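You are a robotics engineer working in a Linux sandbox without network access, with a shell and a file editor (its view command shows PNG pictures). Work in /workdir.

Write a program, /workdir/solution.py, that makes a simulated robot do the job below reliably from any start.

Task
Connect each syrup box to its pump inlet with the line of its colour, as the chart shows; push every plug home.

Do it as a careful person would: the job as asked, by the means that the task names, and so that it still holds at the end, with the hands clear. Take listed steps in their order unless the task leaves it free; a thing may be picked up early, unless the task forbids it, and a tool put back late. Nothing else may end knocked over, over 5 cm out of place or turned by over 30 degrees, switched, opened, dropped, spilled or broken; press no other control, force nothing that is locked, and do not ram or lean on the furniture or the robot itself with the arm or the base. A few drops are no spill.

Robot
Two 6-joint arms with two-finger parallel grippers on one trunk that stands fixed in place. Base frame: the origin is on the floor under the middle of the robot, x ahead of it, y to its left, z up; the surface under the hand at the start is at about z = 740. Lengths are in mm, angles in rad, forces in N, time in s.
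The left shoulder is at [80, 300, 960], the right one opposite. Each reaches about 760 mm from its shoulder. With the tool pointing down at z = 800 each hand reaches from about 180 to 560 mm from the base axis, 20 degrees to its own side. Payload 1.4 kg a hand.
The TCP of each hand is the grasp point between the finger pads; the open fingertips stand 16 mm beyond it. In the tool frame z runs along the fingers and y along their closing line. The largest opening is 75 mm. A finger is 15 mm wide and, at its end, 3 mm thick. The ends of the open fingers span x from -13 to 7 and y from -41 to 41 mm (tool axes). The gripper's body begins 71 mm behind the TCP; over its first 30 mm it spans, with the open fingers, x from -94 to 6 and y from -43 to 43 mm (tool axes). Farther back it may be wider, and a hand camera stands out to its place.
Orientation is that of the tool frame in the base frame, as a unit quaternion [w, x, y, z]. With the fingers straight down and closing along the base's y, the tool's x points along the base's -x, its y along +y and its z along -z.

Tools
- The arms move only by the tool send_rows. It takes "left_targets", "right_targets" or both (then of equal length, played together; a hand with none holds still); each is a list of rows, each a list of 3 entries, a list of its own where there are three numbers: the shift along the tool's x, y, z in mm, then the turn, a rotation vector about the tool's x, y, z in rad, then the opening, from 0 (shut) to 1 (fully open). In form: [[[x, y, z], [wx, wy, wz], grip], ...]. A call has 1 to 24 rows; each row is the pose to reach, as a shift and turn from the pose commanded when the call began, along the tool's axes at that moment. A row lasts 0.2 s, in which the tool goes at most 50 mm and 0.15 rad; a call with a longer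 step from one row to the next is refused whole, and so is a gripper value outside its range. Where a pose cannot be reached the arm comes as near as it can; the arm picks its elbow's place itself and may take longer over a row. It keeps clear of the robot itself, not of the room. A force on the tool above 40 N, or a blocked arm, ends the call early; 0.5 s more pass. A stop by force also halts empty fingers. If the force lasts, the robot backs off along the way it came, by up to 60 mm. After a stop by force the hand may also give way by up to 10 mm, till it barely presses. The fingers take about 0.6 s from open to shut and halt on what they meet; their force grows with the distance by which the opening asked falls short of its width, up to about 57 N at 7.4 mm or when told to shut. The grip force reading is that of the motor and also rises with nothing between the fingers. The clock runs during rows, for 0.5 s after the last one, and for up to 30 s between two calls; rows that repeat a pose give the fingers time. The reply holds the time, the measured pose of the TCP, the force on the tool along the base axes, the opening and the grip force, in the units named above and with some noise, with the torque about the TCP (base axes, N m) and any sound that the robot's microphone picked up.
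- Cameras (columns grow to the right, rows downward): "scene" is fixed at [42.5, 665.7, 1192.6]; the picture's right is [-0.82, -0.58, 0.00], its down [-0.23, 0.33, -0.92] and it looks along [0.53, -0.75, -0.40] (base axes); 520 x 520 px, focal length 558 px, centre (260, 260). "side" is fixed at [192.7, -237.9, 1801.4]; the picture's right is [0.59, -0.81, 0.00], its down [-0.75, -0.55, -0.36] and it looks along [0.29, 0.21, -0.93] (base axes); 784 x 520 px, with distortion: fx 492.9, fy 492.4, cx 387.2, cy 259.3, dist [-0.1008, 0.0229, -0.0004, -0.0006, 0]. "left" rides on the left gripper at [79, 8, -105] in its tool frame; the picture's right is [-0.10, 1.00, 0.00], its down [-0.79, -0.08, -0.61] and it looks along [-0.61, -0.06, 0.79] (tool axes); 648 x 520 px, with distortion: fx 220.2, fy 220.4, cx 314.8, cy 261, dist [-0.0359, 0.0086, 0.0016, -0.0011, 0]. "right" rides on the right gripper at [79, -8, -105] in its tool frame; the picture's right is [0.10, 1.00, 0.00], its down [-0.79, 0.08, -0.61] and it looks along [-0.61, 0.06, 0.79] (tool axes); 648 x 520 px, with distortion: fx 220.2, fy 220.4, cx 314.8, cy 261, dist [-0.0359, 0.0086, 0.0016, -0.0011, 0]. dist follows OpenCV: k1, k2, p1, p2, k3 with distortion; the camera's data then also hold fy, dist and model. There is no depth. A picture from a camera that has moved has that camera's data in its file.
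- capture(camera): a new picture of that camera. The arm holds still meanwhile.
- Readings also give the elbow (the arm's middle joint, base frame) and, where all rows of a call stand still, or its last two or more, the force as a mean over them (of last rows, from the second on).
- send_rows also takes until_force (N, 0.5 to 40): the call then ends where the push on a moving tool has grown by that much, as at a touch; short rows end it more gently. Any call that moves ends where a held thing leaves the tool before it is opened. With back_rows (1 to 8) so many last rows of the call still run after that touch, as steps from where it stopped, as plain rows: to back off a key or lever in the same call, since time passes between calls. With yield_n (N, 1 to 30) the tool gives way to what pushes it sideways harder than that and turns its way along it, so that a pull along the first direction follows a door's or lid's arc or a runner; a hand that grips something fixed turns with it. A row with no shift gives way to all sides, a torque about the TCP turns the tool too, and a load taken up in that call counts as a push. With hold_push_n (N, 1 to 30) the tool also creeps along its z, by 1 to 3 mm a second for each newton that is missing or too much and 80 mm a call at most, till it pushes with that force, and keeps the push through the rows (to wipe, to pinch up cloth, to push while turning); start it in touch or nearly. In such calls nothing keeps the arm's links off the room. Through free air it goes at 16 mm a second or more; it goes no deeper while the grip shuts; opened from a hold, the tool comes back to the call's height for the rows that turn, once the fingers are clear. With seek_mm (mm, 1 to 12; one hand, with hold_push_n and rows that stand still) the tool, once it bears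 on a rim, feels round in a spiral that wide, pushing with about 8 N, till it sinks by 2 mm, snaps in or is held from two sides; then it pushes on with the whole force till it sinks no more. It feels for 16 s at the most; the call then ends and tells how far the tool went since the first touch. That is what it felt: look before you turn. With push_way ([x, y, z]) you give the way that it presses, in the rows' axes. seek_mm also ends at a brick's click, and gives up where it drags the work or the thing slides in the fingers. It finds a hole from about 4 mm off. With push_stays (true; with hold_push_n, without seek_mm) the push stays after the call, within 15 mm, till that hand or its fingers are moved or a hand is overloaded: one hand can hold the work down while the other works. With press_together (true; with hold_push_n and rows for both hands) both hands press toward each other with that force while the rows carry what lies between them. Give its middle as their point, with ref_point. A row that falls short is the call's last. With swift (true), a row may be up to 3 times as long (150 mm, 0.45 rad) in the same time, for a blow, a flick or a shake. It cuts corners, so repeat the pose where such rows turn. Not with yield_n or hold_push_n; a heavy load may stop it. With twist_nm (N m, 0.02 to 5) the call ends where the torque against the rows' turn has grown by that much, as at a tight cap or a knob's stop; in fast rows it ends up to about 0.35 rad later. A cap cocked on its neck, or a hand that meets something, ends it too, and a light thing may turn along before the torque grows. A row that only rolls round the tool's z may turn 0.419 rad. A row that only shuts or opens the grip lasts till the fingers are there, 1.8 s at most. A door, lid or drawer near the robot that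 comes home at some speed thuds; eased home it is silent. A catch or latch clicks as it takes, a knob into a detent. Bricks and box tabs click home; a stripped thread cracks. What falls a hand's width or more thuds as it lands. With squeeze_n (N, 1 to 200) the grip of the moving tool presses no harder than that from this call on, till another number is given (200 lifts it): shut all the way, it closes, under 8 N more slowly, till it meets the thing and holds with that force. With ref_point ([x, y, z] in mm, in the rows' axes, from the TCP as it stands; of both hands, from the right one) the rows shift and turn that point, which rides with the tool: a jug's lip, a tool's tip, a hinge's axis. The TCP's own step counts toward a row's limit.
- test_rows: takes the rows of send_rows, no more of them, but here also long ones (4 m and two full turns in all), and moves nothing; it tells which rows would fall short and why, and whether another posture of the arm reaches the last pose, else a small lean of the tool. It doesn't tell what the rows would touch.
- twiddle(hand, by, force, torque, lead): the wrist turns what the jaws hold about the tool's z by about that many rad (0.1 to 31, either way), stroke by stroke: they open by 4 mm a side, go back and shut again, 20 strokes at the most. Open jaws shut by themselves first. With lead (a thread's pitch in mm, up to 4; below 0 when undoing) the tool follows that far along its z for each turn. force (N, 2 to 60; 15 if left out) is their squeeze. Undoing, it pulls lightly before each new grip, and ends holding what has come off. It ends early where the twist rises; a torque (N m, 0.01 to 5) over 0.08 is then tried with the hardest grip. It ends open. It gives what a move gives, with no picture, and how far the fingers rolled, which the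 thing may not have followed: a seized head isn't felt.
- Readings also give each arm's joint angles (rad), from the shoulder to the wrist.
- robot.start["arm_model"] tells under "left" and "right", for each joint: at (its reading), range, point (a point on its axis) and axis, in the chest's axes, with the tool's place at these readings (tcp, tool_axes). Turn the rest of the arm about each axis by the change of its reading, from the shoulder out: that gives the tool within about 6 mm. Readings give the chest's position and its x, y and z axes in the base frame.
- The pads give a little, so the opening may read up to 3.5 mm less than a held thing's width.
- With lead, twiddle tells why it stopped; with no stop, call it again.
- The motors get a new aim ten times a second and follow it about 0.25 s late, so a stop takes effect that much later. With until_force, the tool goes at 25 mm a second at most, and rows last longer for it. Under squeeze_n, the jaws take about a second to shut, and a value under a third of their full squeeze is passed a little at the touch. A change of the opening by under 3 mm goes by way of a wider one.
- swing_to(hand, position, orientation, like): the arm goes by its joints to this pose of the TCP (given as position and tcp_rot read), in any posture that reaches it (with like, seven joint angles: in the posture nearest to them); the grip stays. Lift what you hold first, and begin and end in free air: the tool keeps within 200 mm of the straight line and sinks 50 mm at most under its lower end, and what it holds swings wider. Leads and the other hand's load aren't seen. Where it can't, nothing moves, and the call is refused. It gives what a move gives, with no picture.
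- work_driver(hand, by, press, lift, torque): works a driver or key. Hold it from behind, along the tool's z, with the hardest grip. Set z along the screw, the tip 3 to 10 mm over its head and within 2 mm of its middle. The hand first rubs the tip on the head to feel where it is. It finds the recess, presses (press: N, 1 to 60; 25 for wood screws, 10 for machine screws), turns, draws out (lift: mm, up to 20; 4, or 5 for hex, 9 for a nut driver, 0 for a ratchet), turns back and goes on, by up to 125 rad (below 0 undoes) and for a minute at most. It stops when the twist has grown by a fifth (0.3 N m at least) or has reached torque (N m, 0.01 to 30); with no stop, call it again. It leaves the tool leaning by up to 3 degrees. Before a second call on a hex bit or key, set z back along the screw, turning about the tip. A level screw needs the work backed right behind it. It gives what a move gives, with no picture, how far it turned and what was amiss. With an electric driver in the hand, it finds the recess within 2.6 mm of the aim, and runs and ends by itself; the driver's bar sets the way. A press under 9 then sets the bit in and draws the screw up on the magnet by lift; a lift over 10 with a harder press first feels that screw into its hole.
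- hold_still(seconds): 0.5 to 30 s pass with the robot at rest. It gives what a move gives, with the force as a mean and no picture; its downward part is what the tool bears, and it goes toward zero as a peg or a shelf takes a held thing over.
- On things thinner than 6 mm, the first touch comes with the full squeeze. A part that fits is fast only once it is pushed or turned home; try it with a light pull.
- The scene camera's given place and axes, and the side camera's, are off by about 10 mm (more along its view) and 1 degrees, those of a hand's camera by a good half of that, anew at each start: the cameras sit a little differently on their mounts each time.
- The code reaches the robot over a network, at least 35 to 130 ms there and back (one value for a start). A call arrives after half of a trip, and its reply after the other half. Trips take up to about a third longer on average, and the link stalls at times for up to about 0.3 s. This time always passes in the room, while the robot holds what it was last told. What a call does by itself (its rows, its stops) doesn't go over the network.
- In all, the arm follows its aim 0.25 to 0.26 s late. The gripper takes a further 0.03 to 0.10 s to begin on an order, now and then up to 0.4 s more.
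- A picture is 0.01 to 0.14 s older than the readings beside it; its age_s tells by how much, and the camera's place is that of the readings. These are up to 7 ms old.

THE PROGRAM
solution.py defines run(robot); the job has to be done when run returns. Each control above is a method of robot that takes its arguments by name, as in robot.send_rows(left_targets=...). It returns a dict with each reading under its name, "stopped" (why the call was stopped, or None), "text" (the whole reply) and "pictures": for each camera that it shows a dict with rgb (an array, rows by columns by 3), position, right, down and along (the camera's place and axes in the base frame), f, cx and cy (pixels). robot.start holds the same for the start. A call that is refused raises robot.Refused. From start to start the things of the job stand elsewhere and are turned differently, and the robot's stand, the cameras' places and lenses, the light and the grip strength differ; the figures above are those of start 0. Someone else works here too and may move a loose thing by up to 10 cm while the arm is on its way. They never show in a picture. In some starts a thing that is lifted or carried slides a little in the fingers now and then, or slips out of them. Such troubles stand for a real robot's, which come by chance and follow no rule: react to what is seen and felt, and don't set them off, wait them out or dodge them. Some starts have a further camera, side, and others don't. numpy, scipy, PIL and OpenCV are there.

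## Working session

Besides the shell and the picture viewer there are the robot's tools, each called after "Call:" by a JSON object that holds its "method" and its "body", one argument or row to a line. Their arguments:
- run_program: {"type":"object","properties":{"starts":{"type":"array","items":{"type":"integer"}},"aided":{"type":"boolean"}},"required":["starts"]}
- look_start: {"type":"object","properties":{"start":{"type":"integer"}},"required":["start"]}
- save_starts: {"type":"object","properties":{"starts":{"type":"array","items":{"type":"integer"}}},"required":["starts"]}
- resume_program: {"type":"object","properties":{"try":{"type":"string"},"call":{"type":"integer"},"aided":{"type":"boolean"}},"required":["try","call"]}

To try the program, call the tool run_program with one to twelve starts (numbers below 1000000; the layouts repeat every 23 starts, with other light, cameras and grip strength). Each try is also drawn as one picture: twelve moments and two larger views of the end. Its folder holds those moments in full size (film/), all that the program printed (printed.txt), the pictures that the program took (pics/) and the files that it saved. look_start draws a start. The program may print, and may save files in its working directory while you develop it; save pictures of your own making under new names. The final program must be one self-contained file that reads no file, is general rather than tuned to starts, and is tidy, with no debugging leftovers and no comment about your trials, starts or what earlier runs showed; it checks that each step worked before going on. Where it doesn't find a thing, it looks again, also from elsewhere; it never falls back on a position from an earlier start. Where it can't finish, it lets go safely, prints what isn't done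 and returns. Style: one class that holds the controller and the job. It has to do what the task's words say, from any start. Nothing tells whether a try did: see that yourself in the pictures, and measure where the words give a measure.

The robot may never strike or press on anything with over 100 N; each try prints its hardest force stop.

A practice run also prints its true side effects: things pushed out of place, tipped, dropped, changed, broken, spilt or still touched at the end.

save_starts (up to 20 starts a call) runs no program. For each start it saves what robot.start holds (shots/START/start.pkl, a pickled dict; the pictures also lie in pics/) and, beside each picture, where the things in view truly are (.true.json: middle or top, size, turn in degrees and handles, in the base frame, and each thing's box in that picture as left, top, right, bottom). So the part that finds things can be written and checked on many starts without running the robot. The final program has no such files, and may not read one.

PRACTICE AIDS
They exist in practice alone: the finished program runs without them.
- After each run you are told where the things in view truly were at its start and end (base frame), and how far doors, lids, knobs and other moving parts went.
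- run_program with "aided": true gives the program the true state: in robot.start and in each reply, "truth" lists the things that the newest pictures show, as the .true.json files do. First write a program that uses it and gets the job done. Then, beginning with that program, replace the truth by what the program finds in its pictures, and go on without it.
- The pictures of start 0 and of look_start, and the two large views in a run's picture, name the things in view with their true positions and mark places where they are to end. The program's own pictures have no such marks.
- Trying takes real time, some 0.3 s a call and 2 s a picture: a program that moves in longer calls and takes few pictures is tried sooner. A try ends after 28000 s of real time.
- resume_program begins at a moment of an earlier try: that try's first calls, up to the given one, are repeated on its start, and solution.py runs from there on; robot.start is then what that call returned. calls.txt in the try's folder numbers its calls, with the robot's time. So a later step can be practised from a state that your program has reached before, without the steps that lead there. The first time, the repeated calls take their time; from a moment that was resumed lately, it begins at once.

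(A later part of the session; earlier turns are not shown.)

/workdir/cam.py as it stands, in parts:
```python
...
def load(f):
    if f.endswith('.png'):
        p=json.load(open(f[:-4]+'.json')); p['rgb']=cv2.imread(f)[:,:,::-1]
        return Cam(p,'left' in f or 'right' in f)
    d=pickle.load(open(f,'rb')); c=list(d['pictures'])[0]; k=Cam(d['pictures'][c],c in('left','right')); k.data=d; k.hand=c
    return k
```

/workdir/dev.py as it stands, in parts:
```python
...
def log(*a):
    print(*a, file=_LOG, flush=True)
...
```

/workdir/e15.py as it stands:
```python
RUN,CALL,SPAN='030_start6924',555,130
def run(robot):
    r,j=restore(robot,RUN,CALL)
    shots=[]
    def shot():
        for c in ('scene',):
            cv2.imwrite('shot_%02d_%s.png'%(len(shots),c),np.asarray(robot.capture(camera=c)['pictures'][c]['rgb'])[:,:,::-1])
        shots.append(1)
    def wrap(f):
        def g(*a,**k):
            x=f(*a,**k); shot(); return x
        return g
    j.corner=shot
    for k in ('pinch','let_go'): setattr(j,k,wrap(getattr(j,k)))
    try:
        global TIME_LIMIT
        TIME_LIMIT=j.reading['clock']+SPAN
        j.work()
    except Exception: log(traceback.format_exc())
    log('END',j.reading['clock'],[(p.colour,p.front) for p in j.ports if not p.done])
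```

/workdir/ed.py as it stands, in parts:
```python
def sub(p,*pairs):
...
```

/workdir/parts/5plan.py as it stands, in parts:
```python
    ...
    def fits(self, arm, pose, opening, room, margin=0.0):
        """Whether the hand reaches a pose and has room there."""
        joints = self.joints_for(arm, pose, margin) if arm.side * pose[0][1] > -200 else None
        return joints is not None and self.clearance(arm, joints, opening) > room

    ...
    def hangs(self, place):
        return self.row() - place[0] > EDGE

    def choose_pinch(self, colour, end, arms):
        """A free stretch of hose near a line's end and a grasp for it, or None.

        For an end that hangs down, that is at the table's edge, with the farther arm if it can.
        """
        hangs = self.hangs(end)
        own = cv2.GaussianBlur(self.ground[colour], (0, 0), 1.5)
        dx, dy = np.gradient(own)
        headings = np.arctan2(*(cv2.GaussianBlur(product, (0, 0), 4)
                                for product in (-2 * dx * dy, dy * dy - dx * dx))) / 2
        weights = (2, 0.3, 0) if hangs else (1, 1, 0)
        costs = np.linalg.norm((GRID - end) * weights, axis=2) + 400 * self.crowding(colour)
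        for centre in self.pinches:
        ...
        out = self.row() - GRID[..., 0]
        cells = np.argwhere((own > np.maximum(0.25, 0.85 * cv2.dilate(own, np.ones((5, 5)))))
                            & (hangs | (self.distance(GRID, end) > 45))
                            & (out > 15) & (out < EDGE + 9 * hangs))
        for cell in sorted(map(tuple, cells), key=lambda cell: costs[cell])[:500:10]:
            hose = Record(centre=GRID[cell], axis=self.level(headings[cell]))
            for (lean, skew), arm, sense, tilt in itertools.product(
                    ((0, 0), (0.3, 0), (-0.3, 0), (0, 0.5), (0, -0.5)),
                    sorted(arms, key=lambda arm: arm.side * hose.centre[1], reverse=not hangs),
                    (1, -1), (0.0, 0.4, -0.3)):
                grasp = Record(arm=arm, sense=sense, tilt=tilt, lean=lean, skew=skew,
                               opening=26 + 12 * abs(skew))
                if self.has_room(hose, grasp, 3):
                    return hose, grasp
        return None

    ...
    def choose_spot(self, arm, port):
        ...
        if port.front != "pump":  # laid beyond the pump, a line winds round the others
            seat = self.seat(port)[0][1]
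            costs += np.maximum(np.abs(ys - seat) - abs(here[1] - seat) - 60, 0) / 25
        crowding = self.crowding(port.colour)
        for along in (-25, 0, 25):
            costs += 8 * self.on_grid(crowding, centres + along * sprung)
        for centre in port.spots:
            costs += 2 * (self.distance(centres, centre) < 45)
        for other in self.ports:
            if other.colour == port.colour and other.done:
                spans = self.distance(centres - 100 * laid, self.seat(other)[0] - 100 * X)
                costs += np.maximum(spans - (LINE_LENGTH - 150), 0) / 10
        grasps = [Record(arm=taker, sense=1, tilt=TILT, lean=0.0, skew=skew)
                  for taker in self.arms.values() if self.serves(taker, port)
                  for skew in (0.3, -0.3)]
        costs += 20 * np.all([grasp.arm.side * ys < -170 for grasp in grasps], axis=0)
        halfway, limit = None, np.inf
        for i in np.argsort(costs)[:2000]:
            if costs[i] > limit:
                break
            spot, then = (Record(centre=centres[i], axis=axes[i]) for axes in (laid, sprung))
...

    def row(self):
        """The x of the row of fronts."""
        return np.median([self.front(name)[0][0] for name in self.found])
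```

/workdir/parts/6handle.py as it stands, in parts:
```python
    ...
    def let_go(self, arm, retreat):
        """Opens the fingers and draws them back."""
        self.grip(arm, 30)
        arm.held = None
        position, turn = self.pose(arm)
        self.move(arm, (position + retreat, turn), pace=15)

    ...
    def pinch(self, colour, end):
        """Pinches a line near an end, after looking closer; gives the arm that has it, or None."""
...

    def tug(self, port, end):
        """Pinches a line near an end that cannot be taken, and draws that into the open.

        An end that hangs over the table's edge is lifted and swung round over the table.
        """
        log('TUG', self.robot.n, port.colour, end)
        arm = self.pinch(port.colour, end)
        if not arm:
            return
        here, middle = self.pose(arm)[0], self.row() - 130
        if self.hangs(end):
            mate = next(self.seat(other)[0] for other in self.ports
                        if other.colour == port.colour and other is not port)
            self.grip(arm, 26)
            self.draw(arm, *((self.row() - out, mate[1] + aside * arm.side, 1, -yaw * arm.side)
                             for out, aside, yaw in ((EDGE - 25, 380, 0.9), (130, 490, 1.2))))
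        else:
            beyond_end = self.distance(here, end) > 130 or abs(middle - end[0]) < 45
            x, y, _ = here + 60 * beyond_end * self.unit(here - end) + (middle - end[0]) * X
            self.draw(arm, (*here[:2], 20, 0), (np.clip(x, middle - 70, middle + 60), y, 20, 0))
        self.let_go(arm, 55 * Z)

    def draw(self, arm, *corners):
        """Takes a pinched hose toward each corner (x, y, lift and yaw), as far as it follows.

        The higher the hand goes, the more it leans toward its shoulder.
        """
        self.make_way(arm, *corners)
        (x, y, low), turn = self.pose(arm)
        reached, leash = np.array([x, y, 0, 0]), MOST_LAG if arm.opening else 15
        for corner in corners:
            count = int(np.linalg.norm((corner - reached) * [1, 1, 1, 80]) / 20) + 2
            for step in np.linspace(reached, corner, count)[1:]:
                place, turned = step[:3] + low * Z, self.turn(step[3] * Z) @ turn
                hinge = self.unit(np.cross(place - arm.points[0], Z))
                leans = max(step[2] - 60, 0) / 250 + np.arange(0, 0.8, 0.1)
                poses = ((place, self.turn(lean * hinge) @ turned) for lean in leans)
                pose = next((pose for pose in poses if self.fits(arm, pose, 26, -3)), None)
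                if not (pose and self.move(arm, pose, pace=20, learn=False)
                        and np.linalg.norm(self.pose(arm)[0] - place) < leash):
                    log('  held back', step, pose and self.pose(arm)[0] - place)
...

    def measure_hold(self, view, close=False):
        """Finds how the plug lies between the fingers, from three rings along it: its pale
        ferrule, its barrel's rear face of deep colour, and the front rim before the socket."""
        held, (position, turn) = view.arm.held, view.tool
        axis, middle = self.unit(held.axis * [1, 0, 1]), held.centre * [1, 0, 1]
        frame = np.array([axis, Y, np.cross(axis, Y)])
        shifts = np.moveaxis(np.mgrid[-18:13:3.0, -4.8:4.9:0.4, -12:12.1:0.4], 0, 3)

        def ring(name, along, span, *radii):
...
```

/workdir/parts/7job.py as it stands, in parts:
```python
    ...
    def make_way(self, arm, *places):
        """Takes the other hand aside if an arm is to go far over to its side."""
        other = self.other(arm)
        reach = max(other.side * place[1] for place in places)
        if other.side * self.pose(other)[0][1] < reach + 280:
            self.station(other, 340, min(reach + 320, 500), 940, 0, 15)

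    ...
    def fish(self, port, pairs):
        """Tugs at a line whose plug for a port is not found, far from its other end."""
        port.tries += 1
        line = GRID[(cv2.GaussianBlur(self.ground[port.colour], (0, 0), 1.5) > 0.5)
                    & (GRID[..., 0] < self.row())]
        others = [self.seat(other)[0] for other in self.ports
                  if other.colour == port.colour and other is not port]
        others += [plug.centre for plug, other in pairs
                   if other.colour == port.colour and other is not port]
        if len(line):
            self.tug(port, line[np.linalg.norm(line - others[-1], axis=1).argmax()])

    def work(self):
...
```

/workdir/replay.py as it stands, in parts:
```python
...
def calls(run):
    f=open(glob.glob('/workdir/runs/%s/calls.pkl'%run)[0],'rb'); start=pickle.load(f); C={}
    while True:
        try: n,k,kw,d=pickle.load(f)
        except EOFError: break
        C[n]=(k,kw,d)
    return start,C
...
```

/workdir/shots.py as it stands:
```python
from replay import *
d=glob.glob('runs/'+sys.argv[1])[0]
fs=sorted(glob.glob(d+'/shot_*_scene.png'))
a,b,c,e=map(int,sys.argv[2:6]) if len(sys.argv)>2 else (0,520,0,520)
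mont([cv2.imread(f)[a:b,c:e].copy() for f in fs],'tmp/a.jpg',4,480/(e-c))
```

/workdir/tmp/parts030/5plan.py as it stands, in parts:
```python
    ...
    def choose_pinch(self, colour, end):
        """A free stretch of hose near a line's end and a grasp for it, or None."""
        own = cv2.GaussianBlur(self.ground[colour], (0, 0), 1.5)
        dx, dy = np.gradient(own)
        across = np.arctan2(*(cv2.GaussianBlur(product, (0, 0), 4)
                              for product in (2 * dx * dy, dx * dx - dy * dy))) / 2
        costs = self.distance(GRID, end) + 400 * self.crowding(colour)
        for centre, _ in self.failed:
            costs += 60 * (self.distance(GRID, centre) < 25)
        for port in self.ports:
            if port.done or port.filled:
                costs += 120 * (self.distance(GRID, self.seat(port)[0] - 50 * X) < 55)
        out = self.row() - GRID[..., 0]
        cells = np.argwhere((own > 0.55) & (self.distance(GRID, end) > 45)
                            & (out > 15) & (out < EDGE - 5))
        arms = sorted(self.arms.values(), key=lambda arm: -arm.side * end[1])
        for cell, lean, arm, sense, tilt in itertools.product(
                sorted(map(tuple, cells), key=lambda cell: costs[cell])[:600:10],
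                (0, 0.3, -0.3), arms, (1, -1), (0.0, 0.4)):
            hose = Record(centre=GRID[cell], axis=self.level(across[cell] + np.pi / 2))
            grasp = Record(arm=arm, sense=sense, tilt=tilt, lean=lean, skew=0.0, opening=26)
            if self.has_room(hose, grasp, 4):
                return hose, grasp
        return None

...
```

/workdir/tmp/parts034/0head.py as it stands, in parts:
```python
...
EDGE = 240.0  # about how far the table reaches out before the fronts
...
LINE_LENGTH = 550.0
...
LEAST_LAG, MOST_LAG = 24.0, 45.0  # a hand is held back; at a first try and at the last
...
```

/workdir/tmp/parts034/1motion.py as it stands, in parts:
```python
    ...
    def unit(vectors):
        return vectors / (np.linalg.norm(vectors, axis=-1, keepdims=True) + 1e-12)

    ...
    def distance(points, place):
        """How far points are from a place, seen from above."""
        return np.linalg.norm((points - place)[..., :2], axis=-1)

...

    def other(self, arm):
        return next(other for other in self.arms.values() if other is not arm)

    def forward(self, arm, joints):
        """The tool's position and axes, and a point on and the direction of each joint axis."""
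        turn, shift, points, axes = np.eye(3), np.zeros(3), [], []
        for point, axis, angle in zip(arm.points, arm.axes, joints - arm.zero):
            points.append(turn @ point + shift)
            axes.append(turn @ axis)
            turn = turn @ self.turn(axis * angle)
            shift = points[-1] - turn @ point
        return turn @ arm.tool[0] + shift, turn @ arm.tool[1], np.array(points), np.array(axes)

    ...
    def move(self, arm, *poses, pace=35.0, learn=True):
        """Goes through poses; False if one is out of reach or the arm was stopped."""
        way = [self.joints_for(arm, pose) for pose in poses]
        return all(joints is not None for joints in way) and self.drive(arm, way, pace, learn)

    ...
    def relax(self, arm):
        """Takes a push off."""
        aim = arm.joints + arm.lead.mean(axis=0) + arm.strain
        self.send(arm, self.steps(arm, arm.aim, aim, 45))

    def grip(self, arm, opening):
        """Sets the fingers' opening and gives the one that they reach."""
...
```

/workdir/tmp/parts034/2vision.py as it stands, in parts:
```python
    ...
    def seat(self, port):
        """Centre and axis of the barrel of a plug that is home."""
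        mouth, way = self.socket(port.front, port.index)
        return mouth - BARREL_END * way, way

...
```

View /workdir/tmp/a.jpg

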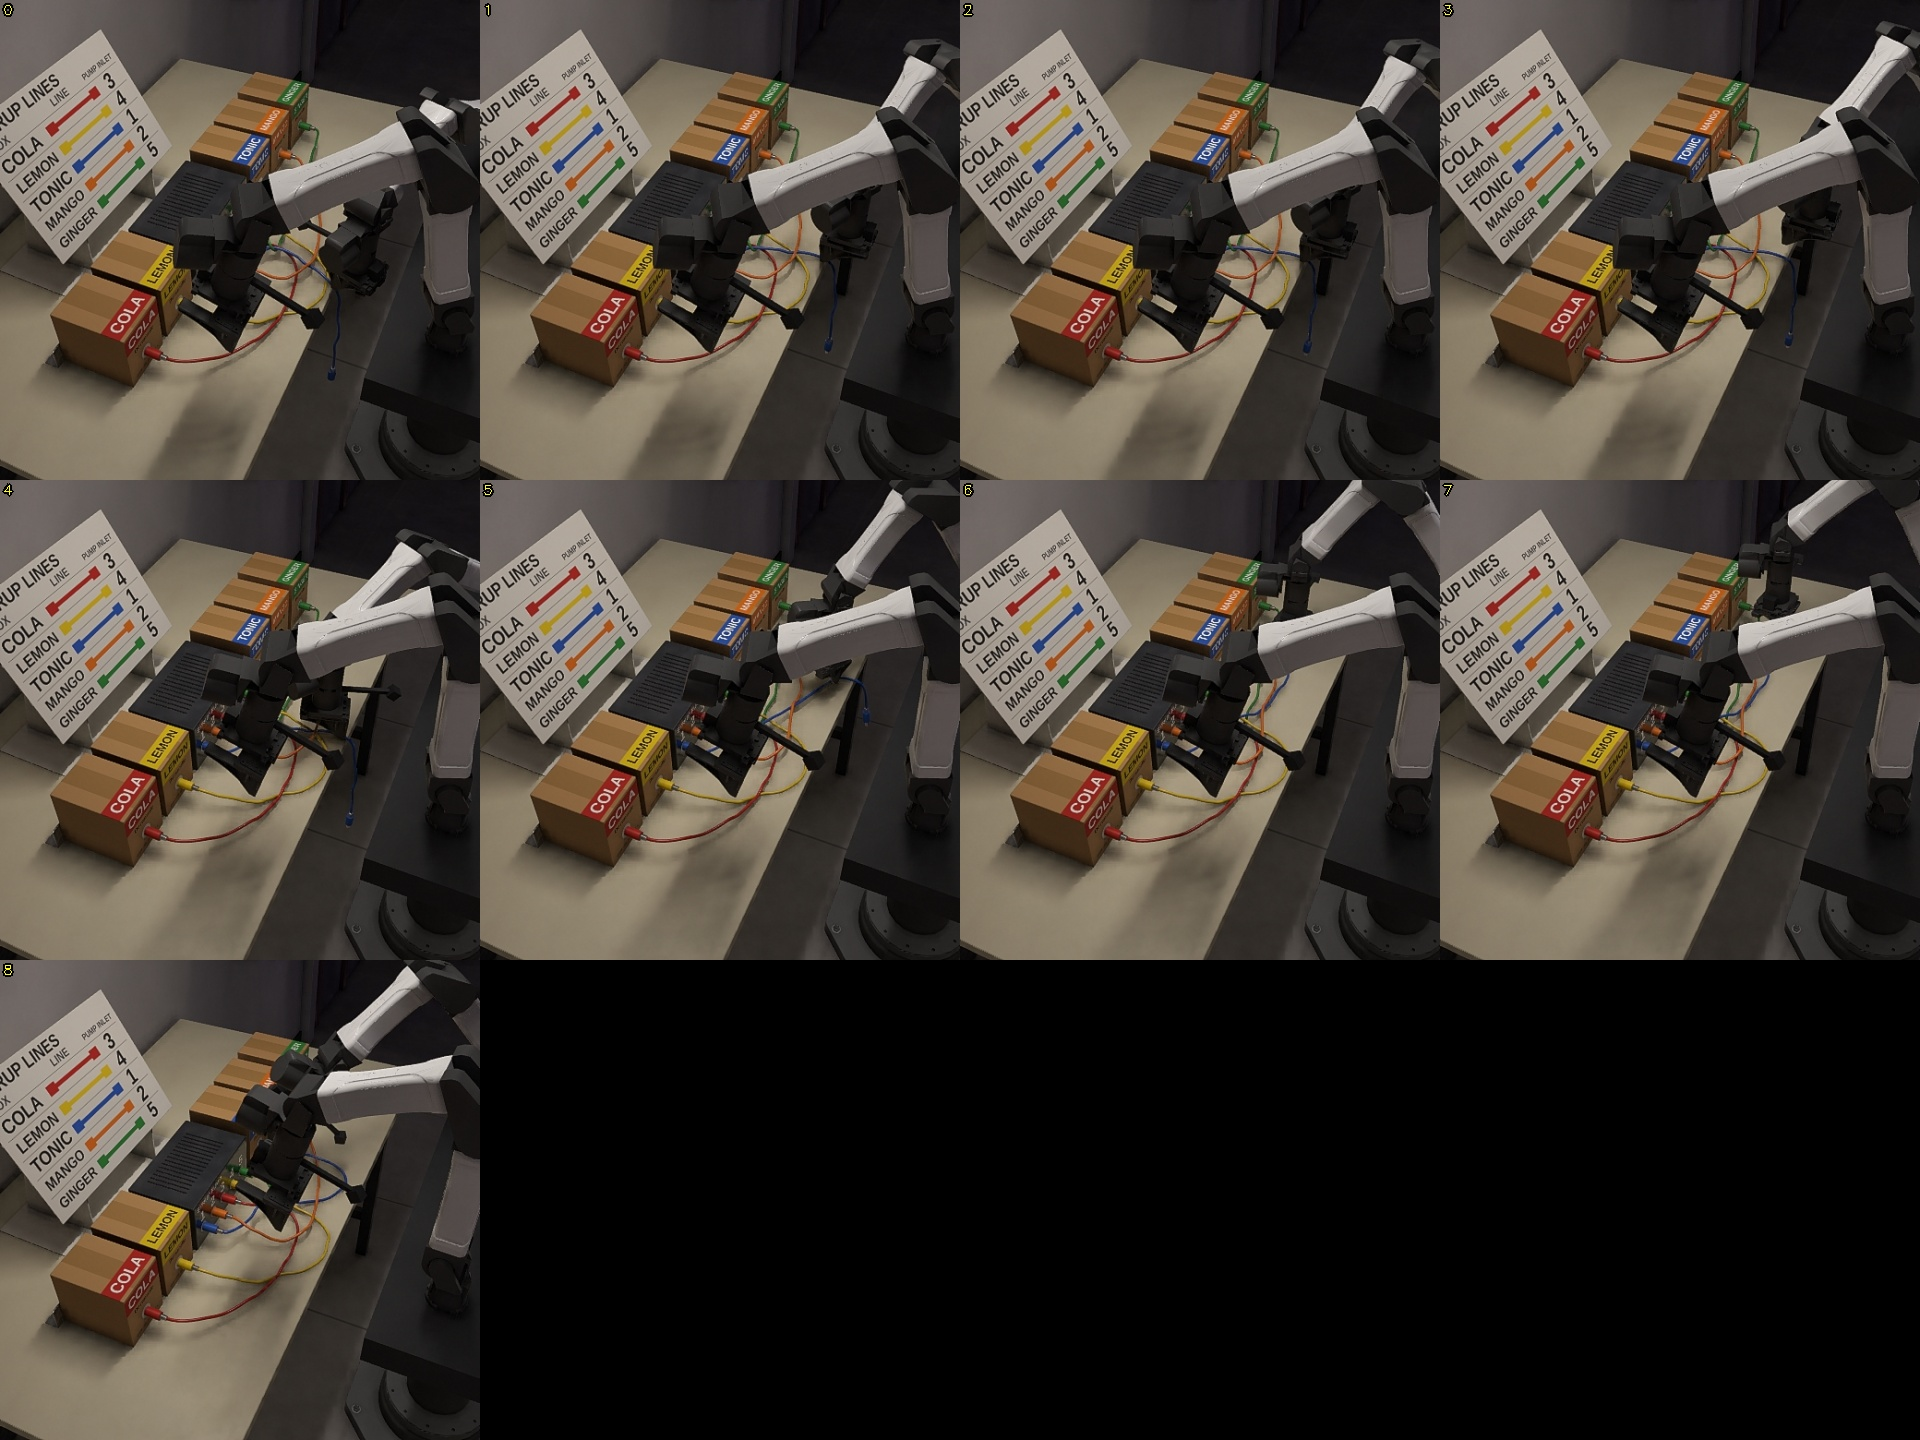

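```bash
cd /workdir && cat > /tmp/p.py <<'EOF'
import sys; sys.path.insert(0,'/workdir')
from ed import sub
sub('5plan.py',
'''        For an end that hangs down, that is at the table's edge, with the farther arm if it can.
''','''        For an end that hangs down, that is at the table's edge.
''',
'''                    sorted(arms, key=lambda arm: arm.side * hose.centre[1], reverse=not hangs),
                    (1, -1), (0.0, 0.4, -0.3)):''','''                    sorted(arms, key=lambda arm: -arm.side * end[1]), (1, -1), (0.0, 0.4, -0.3)):''')
sub('6handle.py',
('    def tug(self, port, end):','    def measure_hold('),
'''    def tug(self, port, end):
        """Pinches a line near an end that cannot be taken, and draws that into the open.

        An end that hangs down from a socket would spring back. There the hose is left to run
        through the fingers, which go along the table's edge till all of it has come up.
        """
        log('TUG', self.robot.n, port.colour, end)
        arm, mate = self.pinch(port.colour, end), self.mate(port)
        if not arm:
            return
        here, middle = self.pose(arm)[0], self.row() - 130
        if self.hangs(end) and mate.done:
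            root = self.seat(mate)[0][1]
            side = np.sign(end[1] - root)
            y = root + side * max(side * (here[1] - root), LINE_LENGTH - 170)
            self.grip(arm, 26)
            self.draw(arm, [(self.row() - EDGE + 25, y, 1),
                            (middle, root + side * (LINE_LENGTH - 60), 1)], MOST_LAG, -0.06 * side)
        else:
            beyond_end = self.distance(here, end) > 130 or abs(middle - end[0]) < 45
            x, y, _ = here + 60 * beyond_end * self.unit(here - end) + (middle - end[0]) * X
            self.draw(arm, [(*here[:2], 20), (np.clip(x, middle - 70, middle + 60), y, 20)], 15)
        self.let_go(arm, 55 * Z)

    def draw(self, arm, corners, leash, twist=0.0):
        """Takes a hose toward each corner (x, y and lift) till it holds the hand back by leash.

        The hand turns by twist with each step, where the wrist lets it.
        """
        self.make_way(arm, *corners)
        place, turn = self.pose(arm)
        for corner in corners + place[2] * Z:
            for step in np.linspace(place, corner, int(self.distance(corner, place) / 20) + 2)[1:]:
                poses = ((step, self.turn(yaw * Z) @ turn) for yaw in (twist, 0.12, -0.12))
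                pose = next((pose for pose in poses if self.fits(arm, pose, 26, -3)), None)
                if not (pose and self.move(arm, pose, pace=20, learn=False)
                        and np.linalg.norm(self.pose(arm)[0] - step) < leash):
                    log('  held back', step, pose and self.pose(arm)[0] - step)
                    break
                place, turn = pose
                log('   at', place, self.pose(arm)[0] - step)
            log('  corner', place); self.corner()

''')
sub('0head.py','''    def forward(self, arm, joints):''','''    def forward(self, arm, joints):''') if 'def forward' in open('/workdir/parts/0head.py').read() else None
sub('5plan.py','''        for other in self.ports:
            if other.colour == port.colour and other.done:
                spans = self.distance(centres - 100 * laid, self.seat(other)[0] - 100 * X)
                costs += np.maximum(spans - (LINE_LENGTH - 150), 0) / 10
''','''        if self.mate(port).done:
            spans = self.distance(centres - 100 * laid, self.seat(self.mate(port))[0] - 100 * X)
            costs += np.maximum(spans - (LINE_LENGTH - 150), 0) / 10
''',
'''    def row(self):''','''    def mate(self, port):
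        """The port at the other end of a port's line."""
        return next(mate for mate in self.ports if mate.colour == port.colour and mate is not port)

    def row(self):''')
sub('7job.py','''        others = [self.seat(other)[0] for other in self.ports
                  if other.colour == port.colour and other is not port]
        others += [plug.centre for plug, other in pairs
                   if other.colour == port.colour and other is not port]
        if len(line):
            self.tug(port, line[np.linalg.norm(line - others[-1], axis=1).argmax()])
''','''        mate = self.mate(port)
        root = next((plug.centre for plug, its in pairs if its is mate), self.seat(mate)[0])
        if len(line):
            self.tug(port, line[self.distance(line, root).argmax()])
''')
EOF
python3 /tmp/p.py; grep -n "self.other(" parts/*.py; sed -i "1s/.*/RUN,CALL,SPAN='030_start6918',489,170/" e15.py && ./mk.sh e15.py
```

```text
parts/7job.py:10:        other = self.other(arm)
```

Call:
{"method": "resume_program", "body": {
  "try": "030_start6918",
  "call": 489
}}

```text
start 6918: the program ran to its end; ended at 928 s after 136 calls; force stops 1, the hardest at 40 N; side effects: none; picture: runs/039_start6918/film.png
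truly, at the start (base frame, mm): red line middle [376.0, -122.0, 746.0]; red plug middle [357.0, 178.0, 750.0], turned -3.0 degrees; red plug middle [395.0, -423.0, 749.0], turned -178.0 degrees; yellow line middle [453.0, -104.0, 744.0]; yellow plug middle [460.0, 198.0, 749.0], turned -1.0 degrees; yellow plug middle [443.0, -406.0, 749.0], turned 178.0 degrees; blue line middle [286.0, -64.0, 744.0]; blue plug middle [293.0, 238.0, 749.0], turned 6.0 degrees; blue plug middle [280.0, -366.0, 749.0], turned 1.0 degrees; orange line middle [415.0, 49.0, 744.0]; orange plug middle [429.0, 351.0, 749.0], turned -4.0 degrees; orange plug middle [438.0, -249.0, 749.0], turned -165.0 degrees; green line middle [360.0, -26.0, 745.0]; green plug middle [387.0, 274.0, 749.0], turned 173.0 degrees; green plug middle [341.0, -326.0, 749.0], turned -5.0 degrees; tonic syrup box middle [570.0, -185.0, 807.0], turned -90.0 degrees
truly, at the end (base frame, mm): red line middle [373.0, 159.0, 769.0]; red plug middle [482.0, 339.0, 785.0], turned -88.0 degrees; red plug middle [483.0, 12.0, 785.0], turned -93.0 degrees; yellow line middle [406.0, 176.0, 758.0]; yellow plug middle [483.0, 210.0, 785.0], turned 88.0 degrees; yellow plug middle [483.0, -34.0, 785.0], turned 104.0 degrees; blue line middle [340.0, -51.0, 759.0]; blue plug middle [483.0, 104.0, 785.0], turned -87.0 degrees; blue plug middle [483.0, -185.0, 785.0], turned 91.0 degrees; orange line middle [367.0, -99.0, 758.0]; orange plug middle [483.0, 58.0, 785.0], turned 76.0 degrees; orange plug middle [483.0, -310.0, 785.0], turned -91.0 degrees; green line middle [365.0, 166.0, 761.0]; green plug middle [482.0, -79.0, 785.0], turned 87.0 degrees; green plug middle [361.0, 448.0, 749.0], turned 158.0 degrees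; cola syrup box middle [570.0, 342.0, 807.0], turned -89.0 degrees
```

```bash
cd /workdir && cat runs/039*/log.txt | cut -c1-200; python3 shots.py '039*'
```

```text
   ? green green [210. 227. 749.] 85 0.74 None 1.8
TUG 501 green [209.97 226.89 749.03]
  pinch 501 (array([228., 112., 740.]), -35, 'left', -0.3, 0, 0)
  pinch 503 (array([228., 110., 740.]), 21, 'left', -0.3, 0, 0)
  width 4.1
   at [241.6  130.4  760.08] [-0.83 -3.57  1.13]
   at [244.04 149.93 760.19] [-1.41 -3.49  0.74]
   at [246.48 169.47 760.3 ] [ 0.88 -4.46  0.78]
   at [248.91 189.   760.41] [-0.19 -5.87  0.2 ]
   at [251.35 208.53 760.53] [ 1.11 -3.93  0.93]
   at [253.79 228.07 760.64] [ 1.31 -7.05 -0.19]
   at [256.23 247.6  760.75] [ 0.67 -8.7  -1.  ]
   at [258.66 267.13 760.86] [  4.83 -12.73   0.04]
   at [261.1  286.67 760.97] [  3.51 -18.9   -0.45]
  corner [261.1  286.67 760.97]
   at [273.24 302.38 760.97] [  7.37 -19.78  -0.09]
   at [285.39 318.09 760.97] [  5.65 -19.79   0.42]
   at [297.53 333.81 760.97] [ 1.91 -0.59 -0.03]
   at [309.67 349.52 760.97] [ 0.98 -1.4  -0.12]
  held back [321.81 365.24 760.97] None
  corner [309.67 349.52 760.97]
   ? green green [223.  39. 749.] -76 0.75 None 1.7
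TUG 531 green [223.48  38.83 748.96]
  pinch 531 (array([232., 190., 740.]), -32, 'left', -0.3, 0, 0)
  pinch 533 (array([228., 190., 740.]), -27, 'left', -0.3, 0, 0)
  width 3.9
   at [241.86 200.19 758.63] [ 0.43 -5.16  0.57]
   at [245.69 217.5  758.8 ] [-1.2  -6.5   0.46]
   at [249.52 234.81 758.97] [-1.99 -9.67  0.54]
   at [253.35 252.12 759.13] [ -0.3  -12.88   0.68]
   at [257.18 269.42 759.3 ] [  3.41 -17.85   0.26]
   at [261.01 286.73 759.47] [  4.38 -26.68  -0.13]
  corner [261.01 286.73 759.47]
   at [273.15 302.45 759.47] [ -7.23 -38.83  -0.58]
   at [285.29 318.16 759.47] [ -5.7  -39.49  -0.47]
  held back [297.44 333.87 759.47] [-13.01 -46.78  -0.7 ]
  corner [285.29 318.16 759.47]
TUG 565 green [216. 218. 740.]
  pinch 565 (array([228., 208., 740.]), -43, 'left', -0.3, 0, 0)
  pinch 567 (array([228., 208., 740.]), -31, 'left', -0.3, 0, 0)
  width 4.2
   at [242.03 217.36 758.71] [-0.19 -5.61  0.43]
   at [246.69 234.68 758.91] [-2.55 -7.4   0.31]
   at [251.36 252.   759.11] [ -2.71 -12.6    0.41]
   at [256.03 269.32 759.31] [  1.08 -17.04  -0.  ]
   at [260.69 286.63 759.51] [  1.61 -26.81  -0.21]
  corner [260.69 286.63 759.51]
   at [272.83 302.35 759.51] [ -9.51 -38.82  -0.85]
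   at [284.98 318.06 759.51] [ -5.75 -38.74  -0.69]
  held back [297.12 333.78 759.51] [-15.79 -49.22  -0.95]
  corner [284.98 318.06 759.51]
#580 STOPPED stopped in row 2 (left hand): the force on the tool passed its limit at 40 N (the readings are from after the stop); the commanded pose is now the measured one
   ? green green [224.  57. 749.] -79 0.7 None 5.5
TUG 589 green [223.57  57.12 749.  ]
  pinch 589 (array([254., 190., 740.]), -39, 'left', 0.0, 0, 0)
  pinch 591 (array([254., 188., 740.]), -39, 'left', 0.0, 0, 0)
  width 5.4
   at [259.68 210.29 756.92] [  2.19 -10.34   0.52]
   at [259.92 229.36 757.12] [  5.77 -10.1    0.6 ]
   at [260.16 248.44 757.32] [  6.65 -10.28   0.74]
   at [260.39 267.51 757.52] [ 5.12 -7.8   1.02]
   at [260.63 286.58 757.72] [ 10.36 -11.53   1.47]
  corner [260.63 286.58 757.72]
   at [272.78 302.3  757.72] [ 16.56 -15.39   1.22]
   at [284.92 318.01 757.72] [ 10.38 -11.88   0.19]
   at [297.06 333.72 757.72] [  4.34 -10.22   0.19]
   at [309.2  349.44 757.72] [ 2.57 -9.69 -0.26]
   at [321.35 365.15 757.72] [  0.2 -13.6  -0.3]
   at [333.49 380.87 757.72] [ -4.76 -20.1   -0.68]
   at [345.63 396.58 757.72] [-15.36 -32.34  -0.33]
  corner [345.63 396.58 757.72]
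END 927.5 [('green', 'green')]
```

View /workdir/tmp/a.jpg

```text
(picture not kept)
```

```bash
cd /workdir && cat > /tmp/q.py <<'EOF'
import pickle,glob,numpy as np
f=open(glob.glob('/workdir/runs/039*/calls.pkl')[0],'rb'); 
while True:
    try: x=pickle.load(f)
    except Exception as e: break
    if isinstance(x,dict): continue
    n,k,kw,d=x
    if 536<=n<=548 or 568<=n<=584 or 594<=n<=612:
        print(n,k,[ (a,len(b)) if hasattr(b,'__len__') else a for a,b in kw.items()][:1],d.get('left_position'),d.get('left_force'),d.get('left_wrist_torque'),d.get('left_opening'),d.get('left_joint angles'),bool(d.get('stopped')))
EOF
python3 /tmp/q.py
```

```text
536 send_rows [('left_targets', 2)] [247.4, 184.3, 753.6] [0.5, -0.1, 9.0] [0.01, -0.11, -0.04] 3.9 [0.515, 0.625, 0.0, 2.107, 0.681, 1.546, 0.096] False
537 send_rows [('left_targets', 2)] [246.8, 182.5, 754.9] [-0.6, -0.3, 2.2] [-0.02, -0.05, -0.01] 25.6 [0.517, 0.621, 0.0, 2.107, 0.686, 1.538, 0.096] False
538 send_rows [('left_targets', 5)] [250.9, 195.0, 755.7] [2.2, -3.8, -0.5] [-0.01, 0.04, 0.02] 25.7 [0.482, 0.602, 0.0, 2.129, 0.668, 1.545, 0.01] False
539 send_rows [('left_targets', 4)] [252.8, 211.3, 755.7] [1.9, -2.4, -0.7] [-0.05, 0.07, 0.06] 26.1 [0.447, 0.593, 0.0, 2.152, 0.661, 1.567, -0.082] False
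540 send_rows [('left_targets', 4)] [255.6, 225.8, 756.0] [1.2, -3.0, -0.3] [-0.11, 0.07, 0.06] 26.1 [0.405, 0.576, 0.0, 2.176, 0.648, 1.58, -0.173] False
541 send_rows [('left_targets', 4)] [260.9, 240.3, 756.4] [1.7, -4.1, 1.9] [-0.1, 0.11, 0.1] 26.1 [0.367, 0.564, 0.0, 2.192, 0.634, 1.599, -0.265] False
542 send_rows [('left_targets', 4)] [268.3, 253.1, 756.4] [1.4, -5.7, 2.7] [-0.1, 0.12, 0.14] 26.1 [0.325, 0.545, 0.0, 2.211, 0.606, 1.609, -0.365] False
543 send_rows [('left_targets', 4)] [273.0, 261.9, 756.4] [2.8, -9.5, 6.3] [-0.05, 0.08, 0.12] 26.0 [0.295, 0.527, 0.0, 2.231, 0.579, 1.609, -0.447] False
544 send_rows [('left_targets', 5)] [273.5, 265.7, 756.0] [-0.4, -15.2, 13.9] [-0.08, -0.12, 0.05] 25.1 [0.267, 0.525, 0.0, 2.232, 0.585, 1.576, -0.532] False
545 send_rows [('left_targets', 5)] [287.0, 281.5, 756.3] [-3.4, -11.8, 8.7] [-0.21, -0.02, 0.06] 25.3 [0.208, 0.539, 0.0, 2.197, 0.6, 1.583, -0.651] False
546 send_rows [('left_targets', 4)] [291.7, 290.3, 756.2] [-2.9, -16.5, 13.6] [-0.2, -0.09, 0.03] 25.1 [0.176, 0.541, 0.0, 2.192, 0.606, 1.578, -0.75] False
547 send_rows [('left_targets', 2)] [291.4, 292.0, 756.7] [-1.7, -14.0, 14.4] [-0.28, -0.16, -0.1] 29.1 [0.173, 0.541, 0.0, 2.19, 0.613, 1.578, -0.771] False
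548 send_rows [('left_targets', 9)] [300.0, 339.1, 821.2] [0.1, 0.5, -2.4] [-0.03, -0.06, 0.05] 30.1 [0.12, 0.382, 0.0, 2.142, 0.817, 1.792, -0.805] False
568 send_rows [('left_targets', 6)] [248.9, 201.3, 824.8] [-2.4, -0.3, 0.3] [-0.01, -0.03, -0.01] 26.0 [0.492, 0.398, 0.0, 2.091, 0.918, 1.583, -0.007] False
569 send_rows [('left_targets', 11)] [247.5, 202.0, 753.6] [1.1, -2.2, 7.4] [0.12, -0.12, 0.0] 26.0 [0.49, 0.606, 0.0, 2.147, 0.661, 1.58, -0.012] False
570 send_rows [('left_targets', 2)] [247.4, 202.2, 753.6] [-0.4, -1.2, 8.7] [0.02, -0.08, -0.03] 4.2 [0.49, 0.607, 0.0, 2.147, 0.663, 1.58, -0.014] False
571 send_rows [('left_targets', 2)] [246.4, 200.5, 755.0] [0.3, 0.3, 1.2] [-0.04, -0.05, 0.01] 26.1 [0.492, 0.604, 0.0, 2.145, 0.67, 1.571, -0.012] False
572 send_rows [('left_targets', 5)] [250.7, 212.6, 755.7] [0.8, -3.3, -0.6] [-0.02, 0.02, -0.02] 26.2 [0.452, 0.59, 0.0, 2.159, 0.661, 1.573, -0.106] False
573 send_rows [('left_targets', 4)] [252.7, 228.5, 755.8] [1.5, -3.7, 0.6] [-0.07, 0.08, 0.06] 26.1 [0.415, 0.576, 0.0, 2.187, 0.648, 1.592, -0.197] False
574 send_rows [('left_targets', 4)] [257.0, 241.0, 756.2] [2.0, -4.1, 2.8] [-0.08, 0.09, 0.09] 26.2 [0.377, 0.565, 0.0, 2.199, 0.637, 1.604, -0.288] False
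575 send_rows [('left_targets', 4)] [265.3, 254.4, 756.3] [2.1, -6.7, 2.4] [-0.14, 0.14, 0.12] 26.2 [0.333, 0.545, 0.0, 2.22, 0.607, 1.614, -0.386] False
576 send_rows [('left_targets', 4)] [270.4, 262.3, 756.5] [2.0, -11.1, 6.8] [-0.12, 0.05, 0.11] 25.8 [0.304, 0.532, 0.0, 2.231, 0.59, 1.613, -0.469] False
577 send_rows [('left_targets', 4)] [271.4, 266.3, 755.9] [-1.0, -16.5, 13.0] [-0.08, -0.11, 0.03] 25.5 [0.272, 0.531, 0.0, 2.229, 0.597, 1.576, -0.557] False
578 send_rows [('left_targets', 5)] [287.1, 282.9, 756.4] [-3.5, -11.6, 9.1] [-0.22, -0.04, 0.11] 25.6 [0.213, 0.539, 0.0, 2.201, 0.602, 1.593, -0.675] False
579 send_rows [('left_targets', 4)] [289.1, 288.4, 756.2] [-1.8, -19.0, 16.0] [-0.19, -0.23, -0.13] 25.0 [0.19, 0.539, 0.0, 2.197, 0.611, 1.576, -0.78] False
580 send_rows [('left_targets', 2)] [301.9, 326.9, 757.0] [1.4, 1.2, 3.2] [0.07, -0.13, 0.01] 30.2 [0.143, 0.562, 0.0, 2.192, 0.578, 1.749, -0.822] True
581 swing_to [('hand', 4)] [301.8, 326.4, 757.4] [1.4, 0.5, -0.4] [0.02, 0.01, 0.0] 30.1 [0.145, 0.56, 0.0, 2.192, 0.579, 1.747, -0.82] False
582 swing_to [('hand', 5)] [301.8, 326.7, 757.4] [0.9, -0.4, -0.7] [0.0, 0.03, 0.0] 30.1 [0.143, 0.56, 0.0, 2.192, 0.579, 1.747, -0.822] False
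583 send_rows [('left_targets', 2)] [301.8, 326.7, 757.4] [0.5, 0.4, -0.3] [0.0, 0.01, -0.03] 30.1 [0.143, 0.56, 0.0, 2.192, 0.579, 1.747, -0.822] False
584 send_rows [('left_targets', 8)] [305.0, 326.4, 811.9] [0.8, -0.4, -1.5] [-0.04, -0.03, 0.0] 30.1 [0.143, 0.398, 0.0, 2.143, 0.782, 1.747, -0.822] False
594 send_rows [('left_targets', 2)] [267.4, 185.6, 755.1] [-0.1, 0.1, 9.1] [-0.07, -0.02, -0.02] 5.4 [0.531, 0.415, 0.0, 2.346, 0.351, 1.578, -0.117] False
595 send_rows [('left_targets', 2)] [271.3, 190.3, 755.5] [1.6, 1.3, 9.0] [-0.03, 0.05, -0.01] 25.7 [0.525, 0.414, 0.0, 2.344, 0.349, 1.607, -0.117] False
596 send_rows [('left_targets', 5)] [273.7, 199.6, 756.5] [2.0, -3.2, -0.7] [0.01, 0.02, 0.02] 25.8 [0.478, 0.379, 0.0, 2.389, 0.307, 1.567, -0.222] False
597 send_rows [('left_targets', 5)] [277.2, 219.6, 756.9] [1.3, -4.5, -0.4] [-0.03, 0.05, 0.07] 26.0 [0.424, 0.353, 0.0, 2.428, 0.281, 1.583, -0.33] False
598 send_rows [('left_targets', 5)] [278.0, 239.2, 757.3] [1.9, -3.2, -1.2] [-0.04, 0.02, 0.07] 25.9 [0.365, 0.33, 0.0, 2.464, 0.265, 1.58, -0.454] False
599 send_rows [('left_targets', 4)] [276.3, 261.5, 757.8] [2.0, -3.8, -0.2] [-0.02, 0.01, 0.06] 25.9 [0.293, 0.304, 0.0, 2.506, 0.253, 1.581, -0.583] False
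600 send_rows [('left_targets', 5)] [281.5, 277.7, 758.8] [2.6, -5.0, -0.8] [-0.02, 0.0, 0.11] 25.9 [0.229, 0.279, 0.0, 2.532, 0.223, 1.569, -0.709] False
601 send_rows [('left_targets', 5)] [299.7, 290.7, 759.0] [0.3, -5.5, 2.2] [0.01, 0.02, 0.09] 26.0 [0.164, 0.302, 0.0, 2.496, 0.22, 1.555, -0.841] False
602 send_rows [('left_targets', 5)] [305.3, 310.9, 758.0] [-0.4, -4.0, 2.0] [-0.08, -0.01, 0.11] 25.9 [0.089, 0.325, 0.0, 2.47, 0.244, 1.55, -0.97] False
603 send_rows [('left_targets', 5)] [311.0, 329.1, 758.1] [-1.5, -3.6, 0.4] [-0.06, -0.03, 0.06] 25.9 [0.03, 0.342, 0.0, 2.445, 0.269, 1.555, -1.093] False
604 send_rows [('left_targets', 5)] [321.0, 346.3, 757.9] [-1.8, -2.1, 2.3] [-0.05, -0.01, 0.06] 25.9 [-0.031, 0.367, 0.0, 2.407, 0.291, 1.552, -1.216] False
605 send_rows [('left_targets', 5)] [330.5, 358.9, 758.1] [-2.6, -5.3, 4.3] [-0.05, 0.0, 0.07] 26.0 [-0.079, 0.389, 0.0, 2.367, 0.314, 1.541, -1.323] False
606 send_rows [('left_targets', 5)] [337.5, 368.8, 757.8] [-3.3, -7.1, 5.1] [0.01, -0.07, 0.1] 25.7 [-0.119, 0.417, 0.0, 2.32, 0.36, 1.52, -1.431] False
607 send_rows [('left_targets', 5)] [339.0, 372.8, 758.0] [-4.1, -12.2, 10.0] [0.0, -0.09, 0.09] 25.6 [-0.159, 0.436, 0.0, 2.274, 0.429, 1.473, -1.529] False
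608 send_rows [('left_targets', 2)] [337.0, 372.4, 758.2] [-5.6, -11.8, 10.7] [-0.04, -0.1, 0.0] 30.0 [-0.161, 0.436, 0.0, 2.274, 0.44, 1.473, -1.532] False
609 send_rows [('left_targets', 9)] [331.2, 402.1, 817.9] [-0.5, 0.4, -1.6] [-0.02, -0.09, 0.01] 30.8 [-0.197, 0.272, 0.0, 2.21, 0.668, 1.587, -1.562] False
```

```bash
cd /workdir && grep -n "def other" -A2 parts/*.py && cat > /tmp/p.py <<'EOF'
import sys; sys.path.insert(0,'/workdir')
from ed import sub
sub('5plan.py','(1, -1), (0.0, 0.4, -0.3)):','(1, -1), (0.0, 0.4)):')
sub('6handle.py','1)], MOST_LAG, -0.06 * side)','1)], 35, -0.06 * side)',
'''                log('   at', place, self.pose(arm)[0] - step)
            log('  corner', place); self.corner()
''','''            log('  corner', place)
        self.relax(arm)
''')
sub('1motion.py','''    def other(self, arm):
        return next(other for other in self.arms.values() if other is not arm)

''','')
sub('7job.py','other = self.other(arm)','other = next(other for other in self.arms.values() if other is not arm)')
EOF
python3 /tmp/p.py; sed -i '$d' dev.py; tail -3 dev.py; ./mk.sh e9.py; timeout 500 python3 t_mock.py 2>&1 | tail -40 | cut -c1-180; cp -r parts tmp/parts040
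```

```text
parts/1motion.py:54:    def other(self, arm):
parts/1motion.py-55-        return next(other for other in self.arms.values() if other is not arm)
parts/1motion.py-56-
    if T:
        t = min(T, key=lambda t: np.linalg.norm(t[0] - c)); o += " true-est %s yaw %s/%.1f tilt %s/%.1f" % (t[0] - c, t[1], np.degrees(np.arctan2(a[1], a[0])), t[2], np.degrees(np.arccos(a[2])))
    return o
   ? blue pump [368.  80. 749.] 92 1.41 (('right', 1, 42), 0, 33, True, np.float64(0.0)) -2.5
   ? blue blue [ 382. -522.  749.] -89 1.38 (('right', 1, 42), 0, 33, True, np.float64(0.0)) 9.7
   ? orange pump [465. 207. 749.] 88 1.43 (('left', 1, 42), 0, 35, True, np.float64(0.4)) 0.4
   ? orange orange [ 452. -393.  749.] -93 1.28 (('right', 1, 42), 10, 33, True, np.float64(0.3)) 31.5
   ? green pump [411. 230. 749.] 85 1.43 (('left', 1, 25), 0, 33, False, np.float64(3.5)) 1.0
   ? green green [ 533. -334.  749.] -58 1.33 (('right', 1, 42), 20, 26, True, np.float64(1.2)) 17.6
T 1.3031725883483887
HANDLE 2 35.800000000000004 blue pump (('right', 1, 42), 0, 33, True, np.float64(0.0))
 look_for 4 0.11 [(array([ 0.21, -3.25, -0.06]), 90, np.float64(1.32), np.float64(0.65))]
  cover 0.0
  clasp 8 (('right', 1, 42), 0, 33, True, np.float64(0.0)) -3.0 [-0.01  0.01 -0.02] width 16.5
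 present 14 True [555.71 -44.46  -0.01] 
  gap 11 16 True [-11.   -0.    1.6] [ 0.    0.01 -0.02  0.01  0.    0.  ]
  gap 5 17 True [-5.   0.   1.6] [ 0.    0.01 -0.01  0.01  0.    0.  ]
 INSERT FAILED 30
T 1.6320867538452148
TUG 33 orange [ 452.29 -393.42  748.92]
  pinch 33 (array([ 458., -348.,  740.]), -87, 'right', 0.0, 0, 0)
  pinch 34 (array([ 458., -348.,  740.]), -87, 'right', 0.0, 0, 0)
  width 16.5
  corner [ 458.26 -353.69  772.99]
  corner [ 437.46 -294.66  772.99]
T 2.8971216678619385
TUG 48 red [418. 126. 740.]
  pinch 48 (array([428.,  74., 740.]), -91, 'left', 0.0, 0, 0)
  pinch 50 (array([426.,  72., 740.]), -88, 'left', 0.0, 0, 0)
  width 16.5
  corner [426.19  66.3  773.  ]
  corner [438.79   8.2  773.  ]
 look_for 65 0.0 [(array([0., 0., 0.]), 91, np.float64(1.41), np.float64(0.81))]
  cover 0.0
  clasp 69 (('left', 1, 42), -10, 35, True, np.float64(0.8)) -3.0 [-0.07  0.04 -0.04] width 16.5
 set_down 70 (array([442.63, 240.  , 749.  ]), 64) 16.5
T 0.5835177898406982
HANDLE 76 170.79999999999973 yellow yellow push_home
  at 0.0 [-2.    0.02  0.  ]
  pull_out 93 True [-16.    -0.     0.01] [557.97 152.95  -0.01]
 set_down 93 (array([502.63, 100.  , 749.  ]), -41) 16.5
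  lag 14
[np.True_, np.True_][np.True_, np.True_][np.True_, np.True_][np.True_, np.True_][np.True_, np.True_]Not done: red line not home in the red socket; red line not home in the pump soc
```

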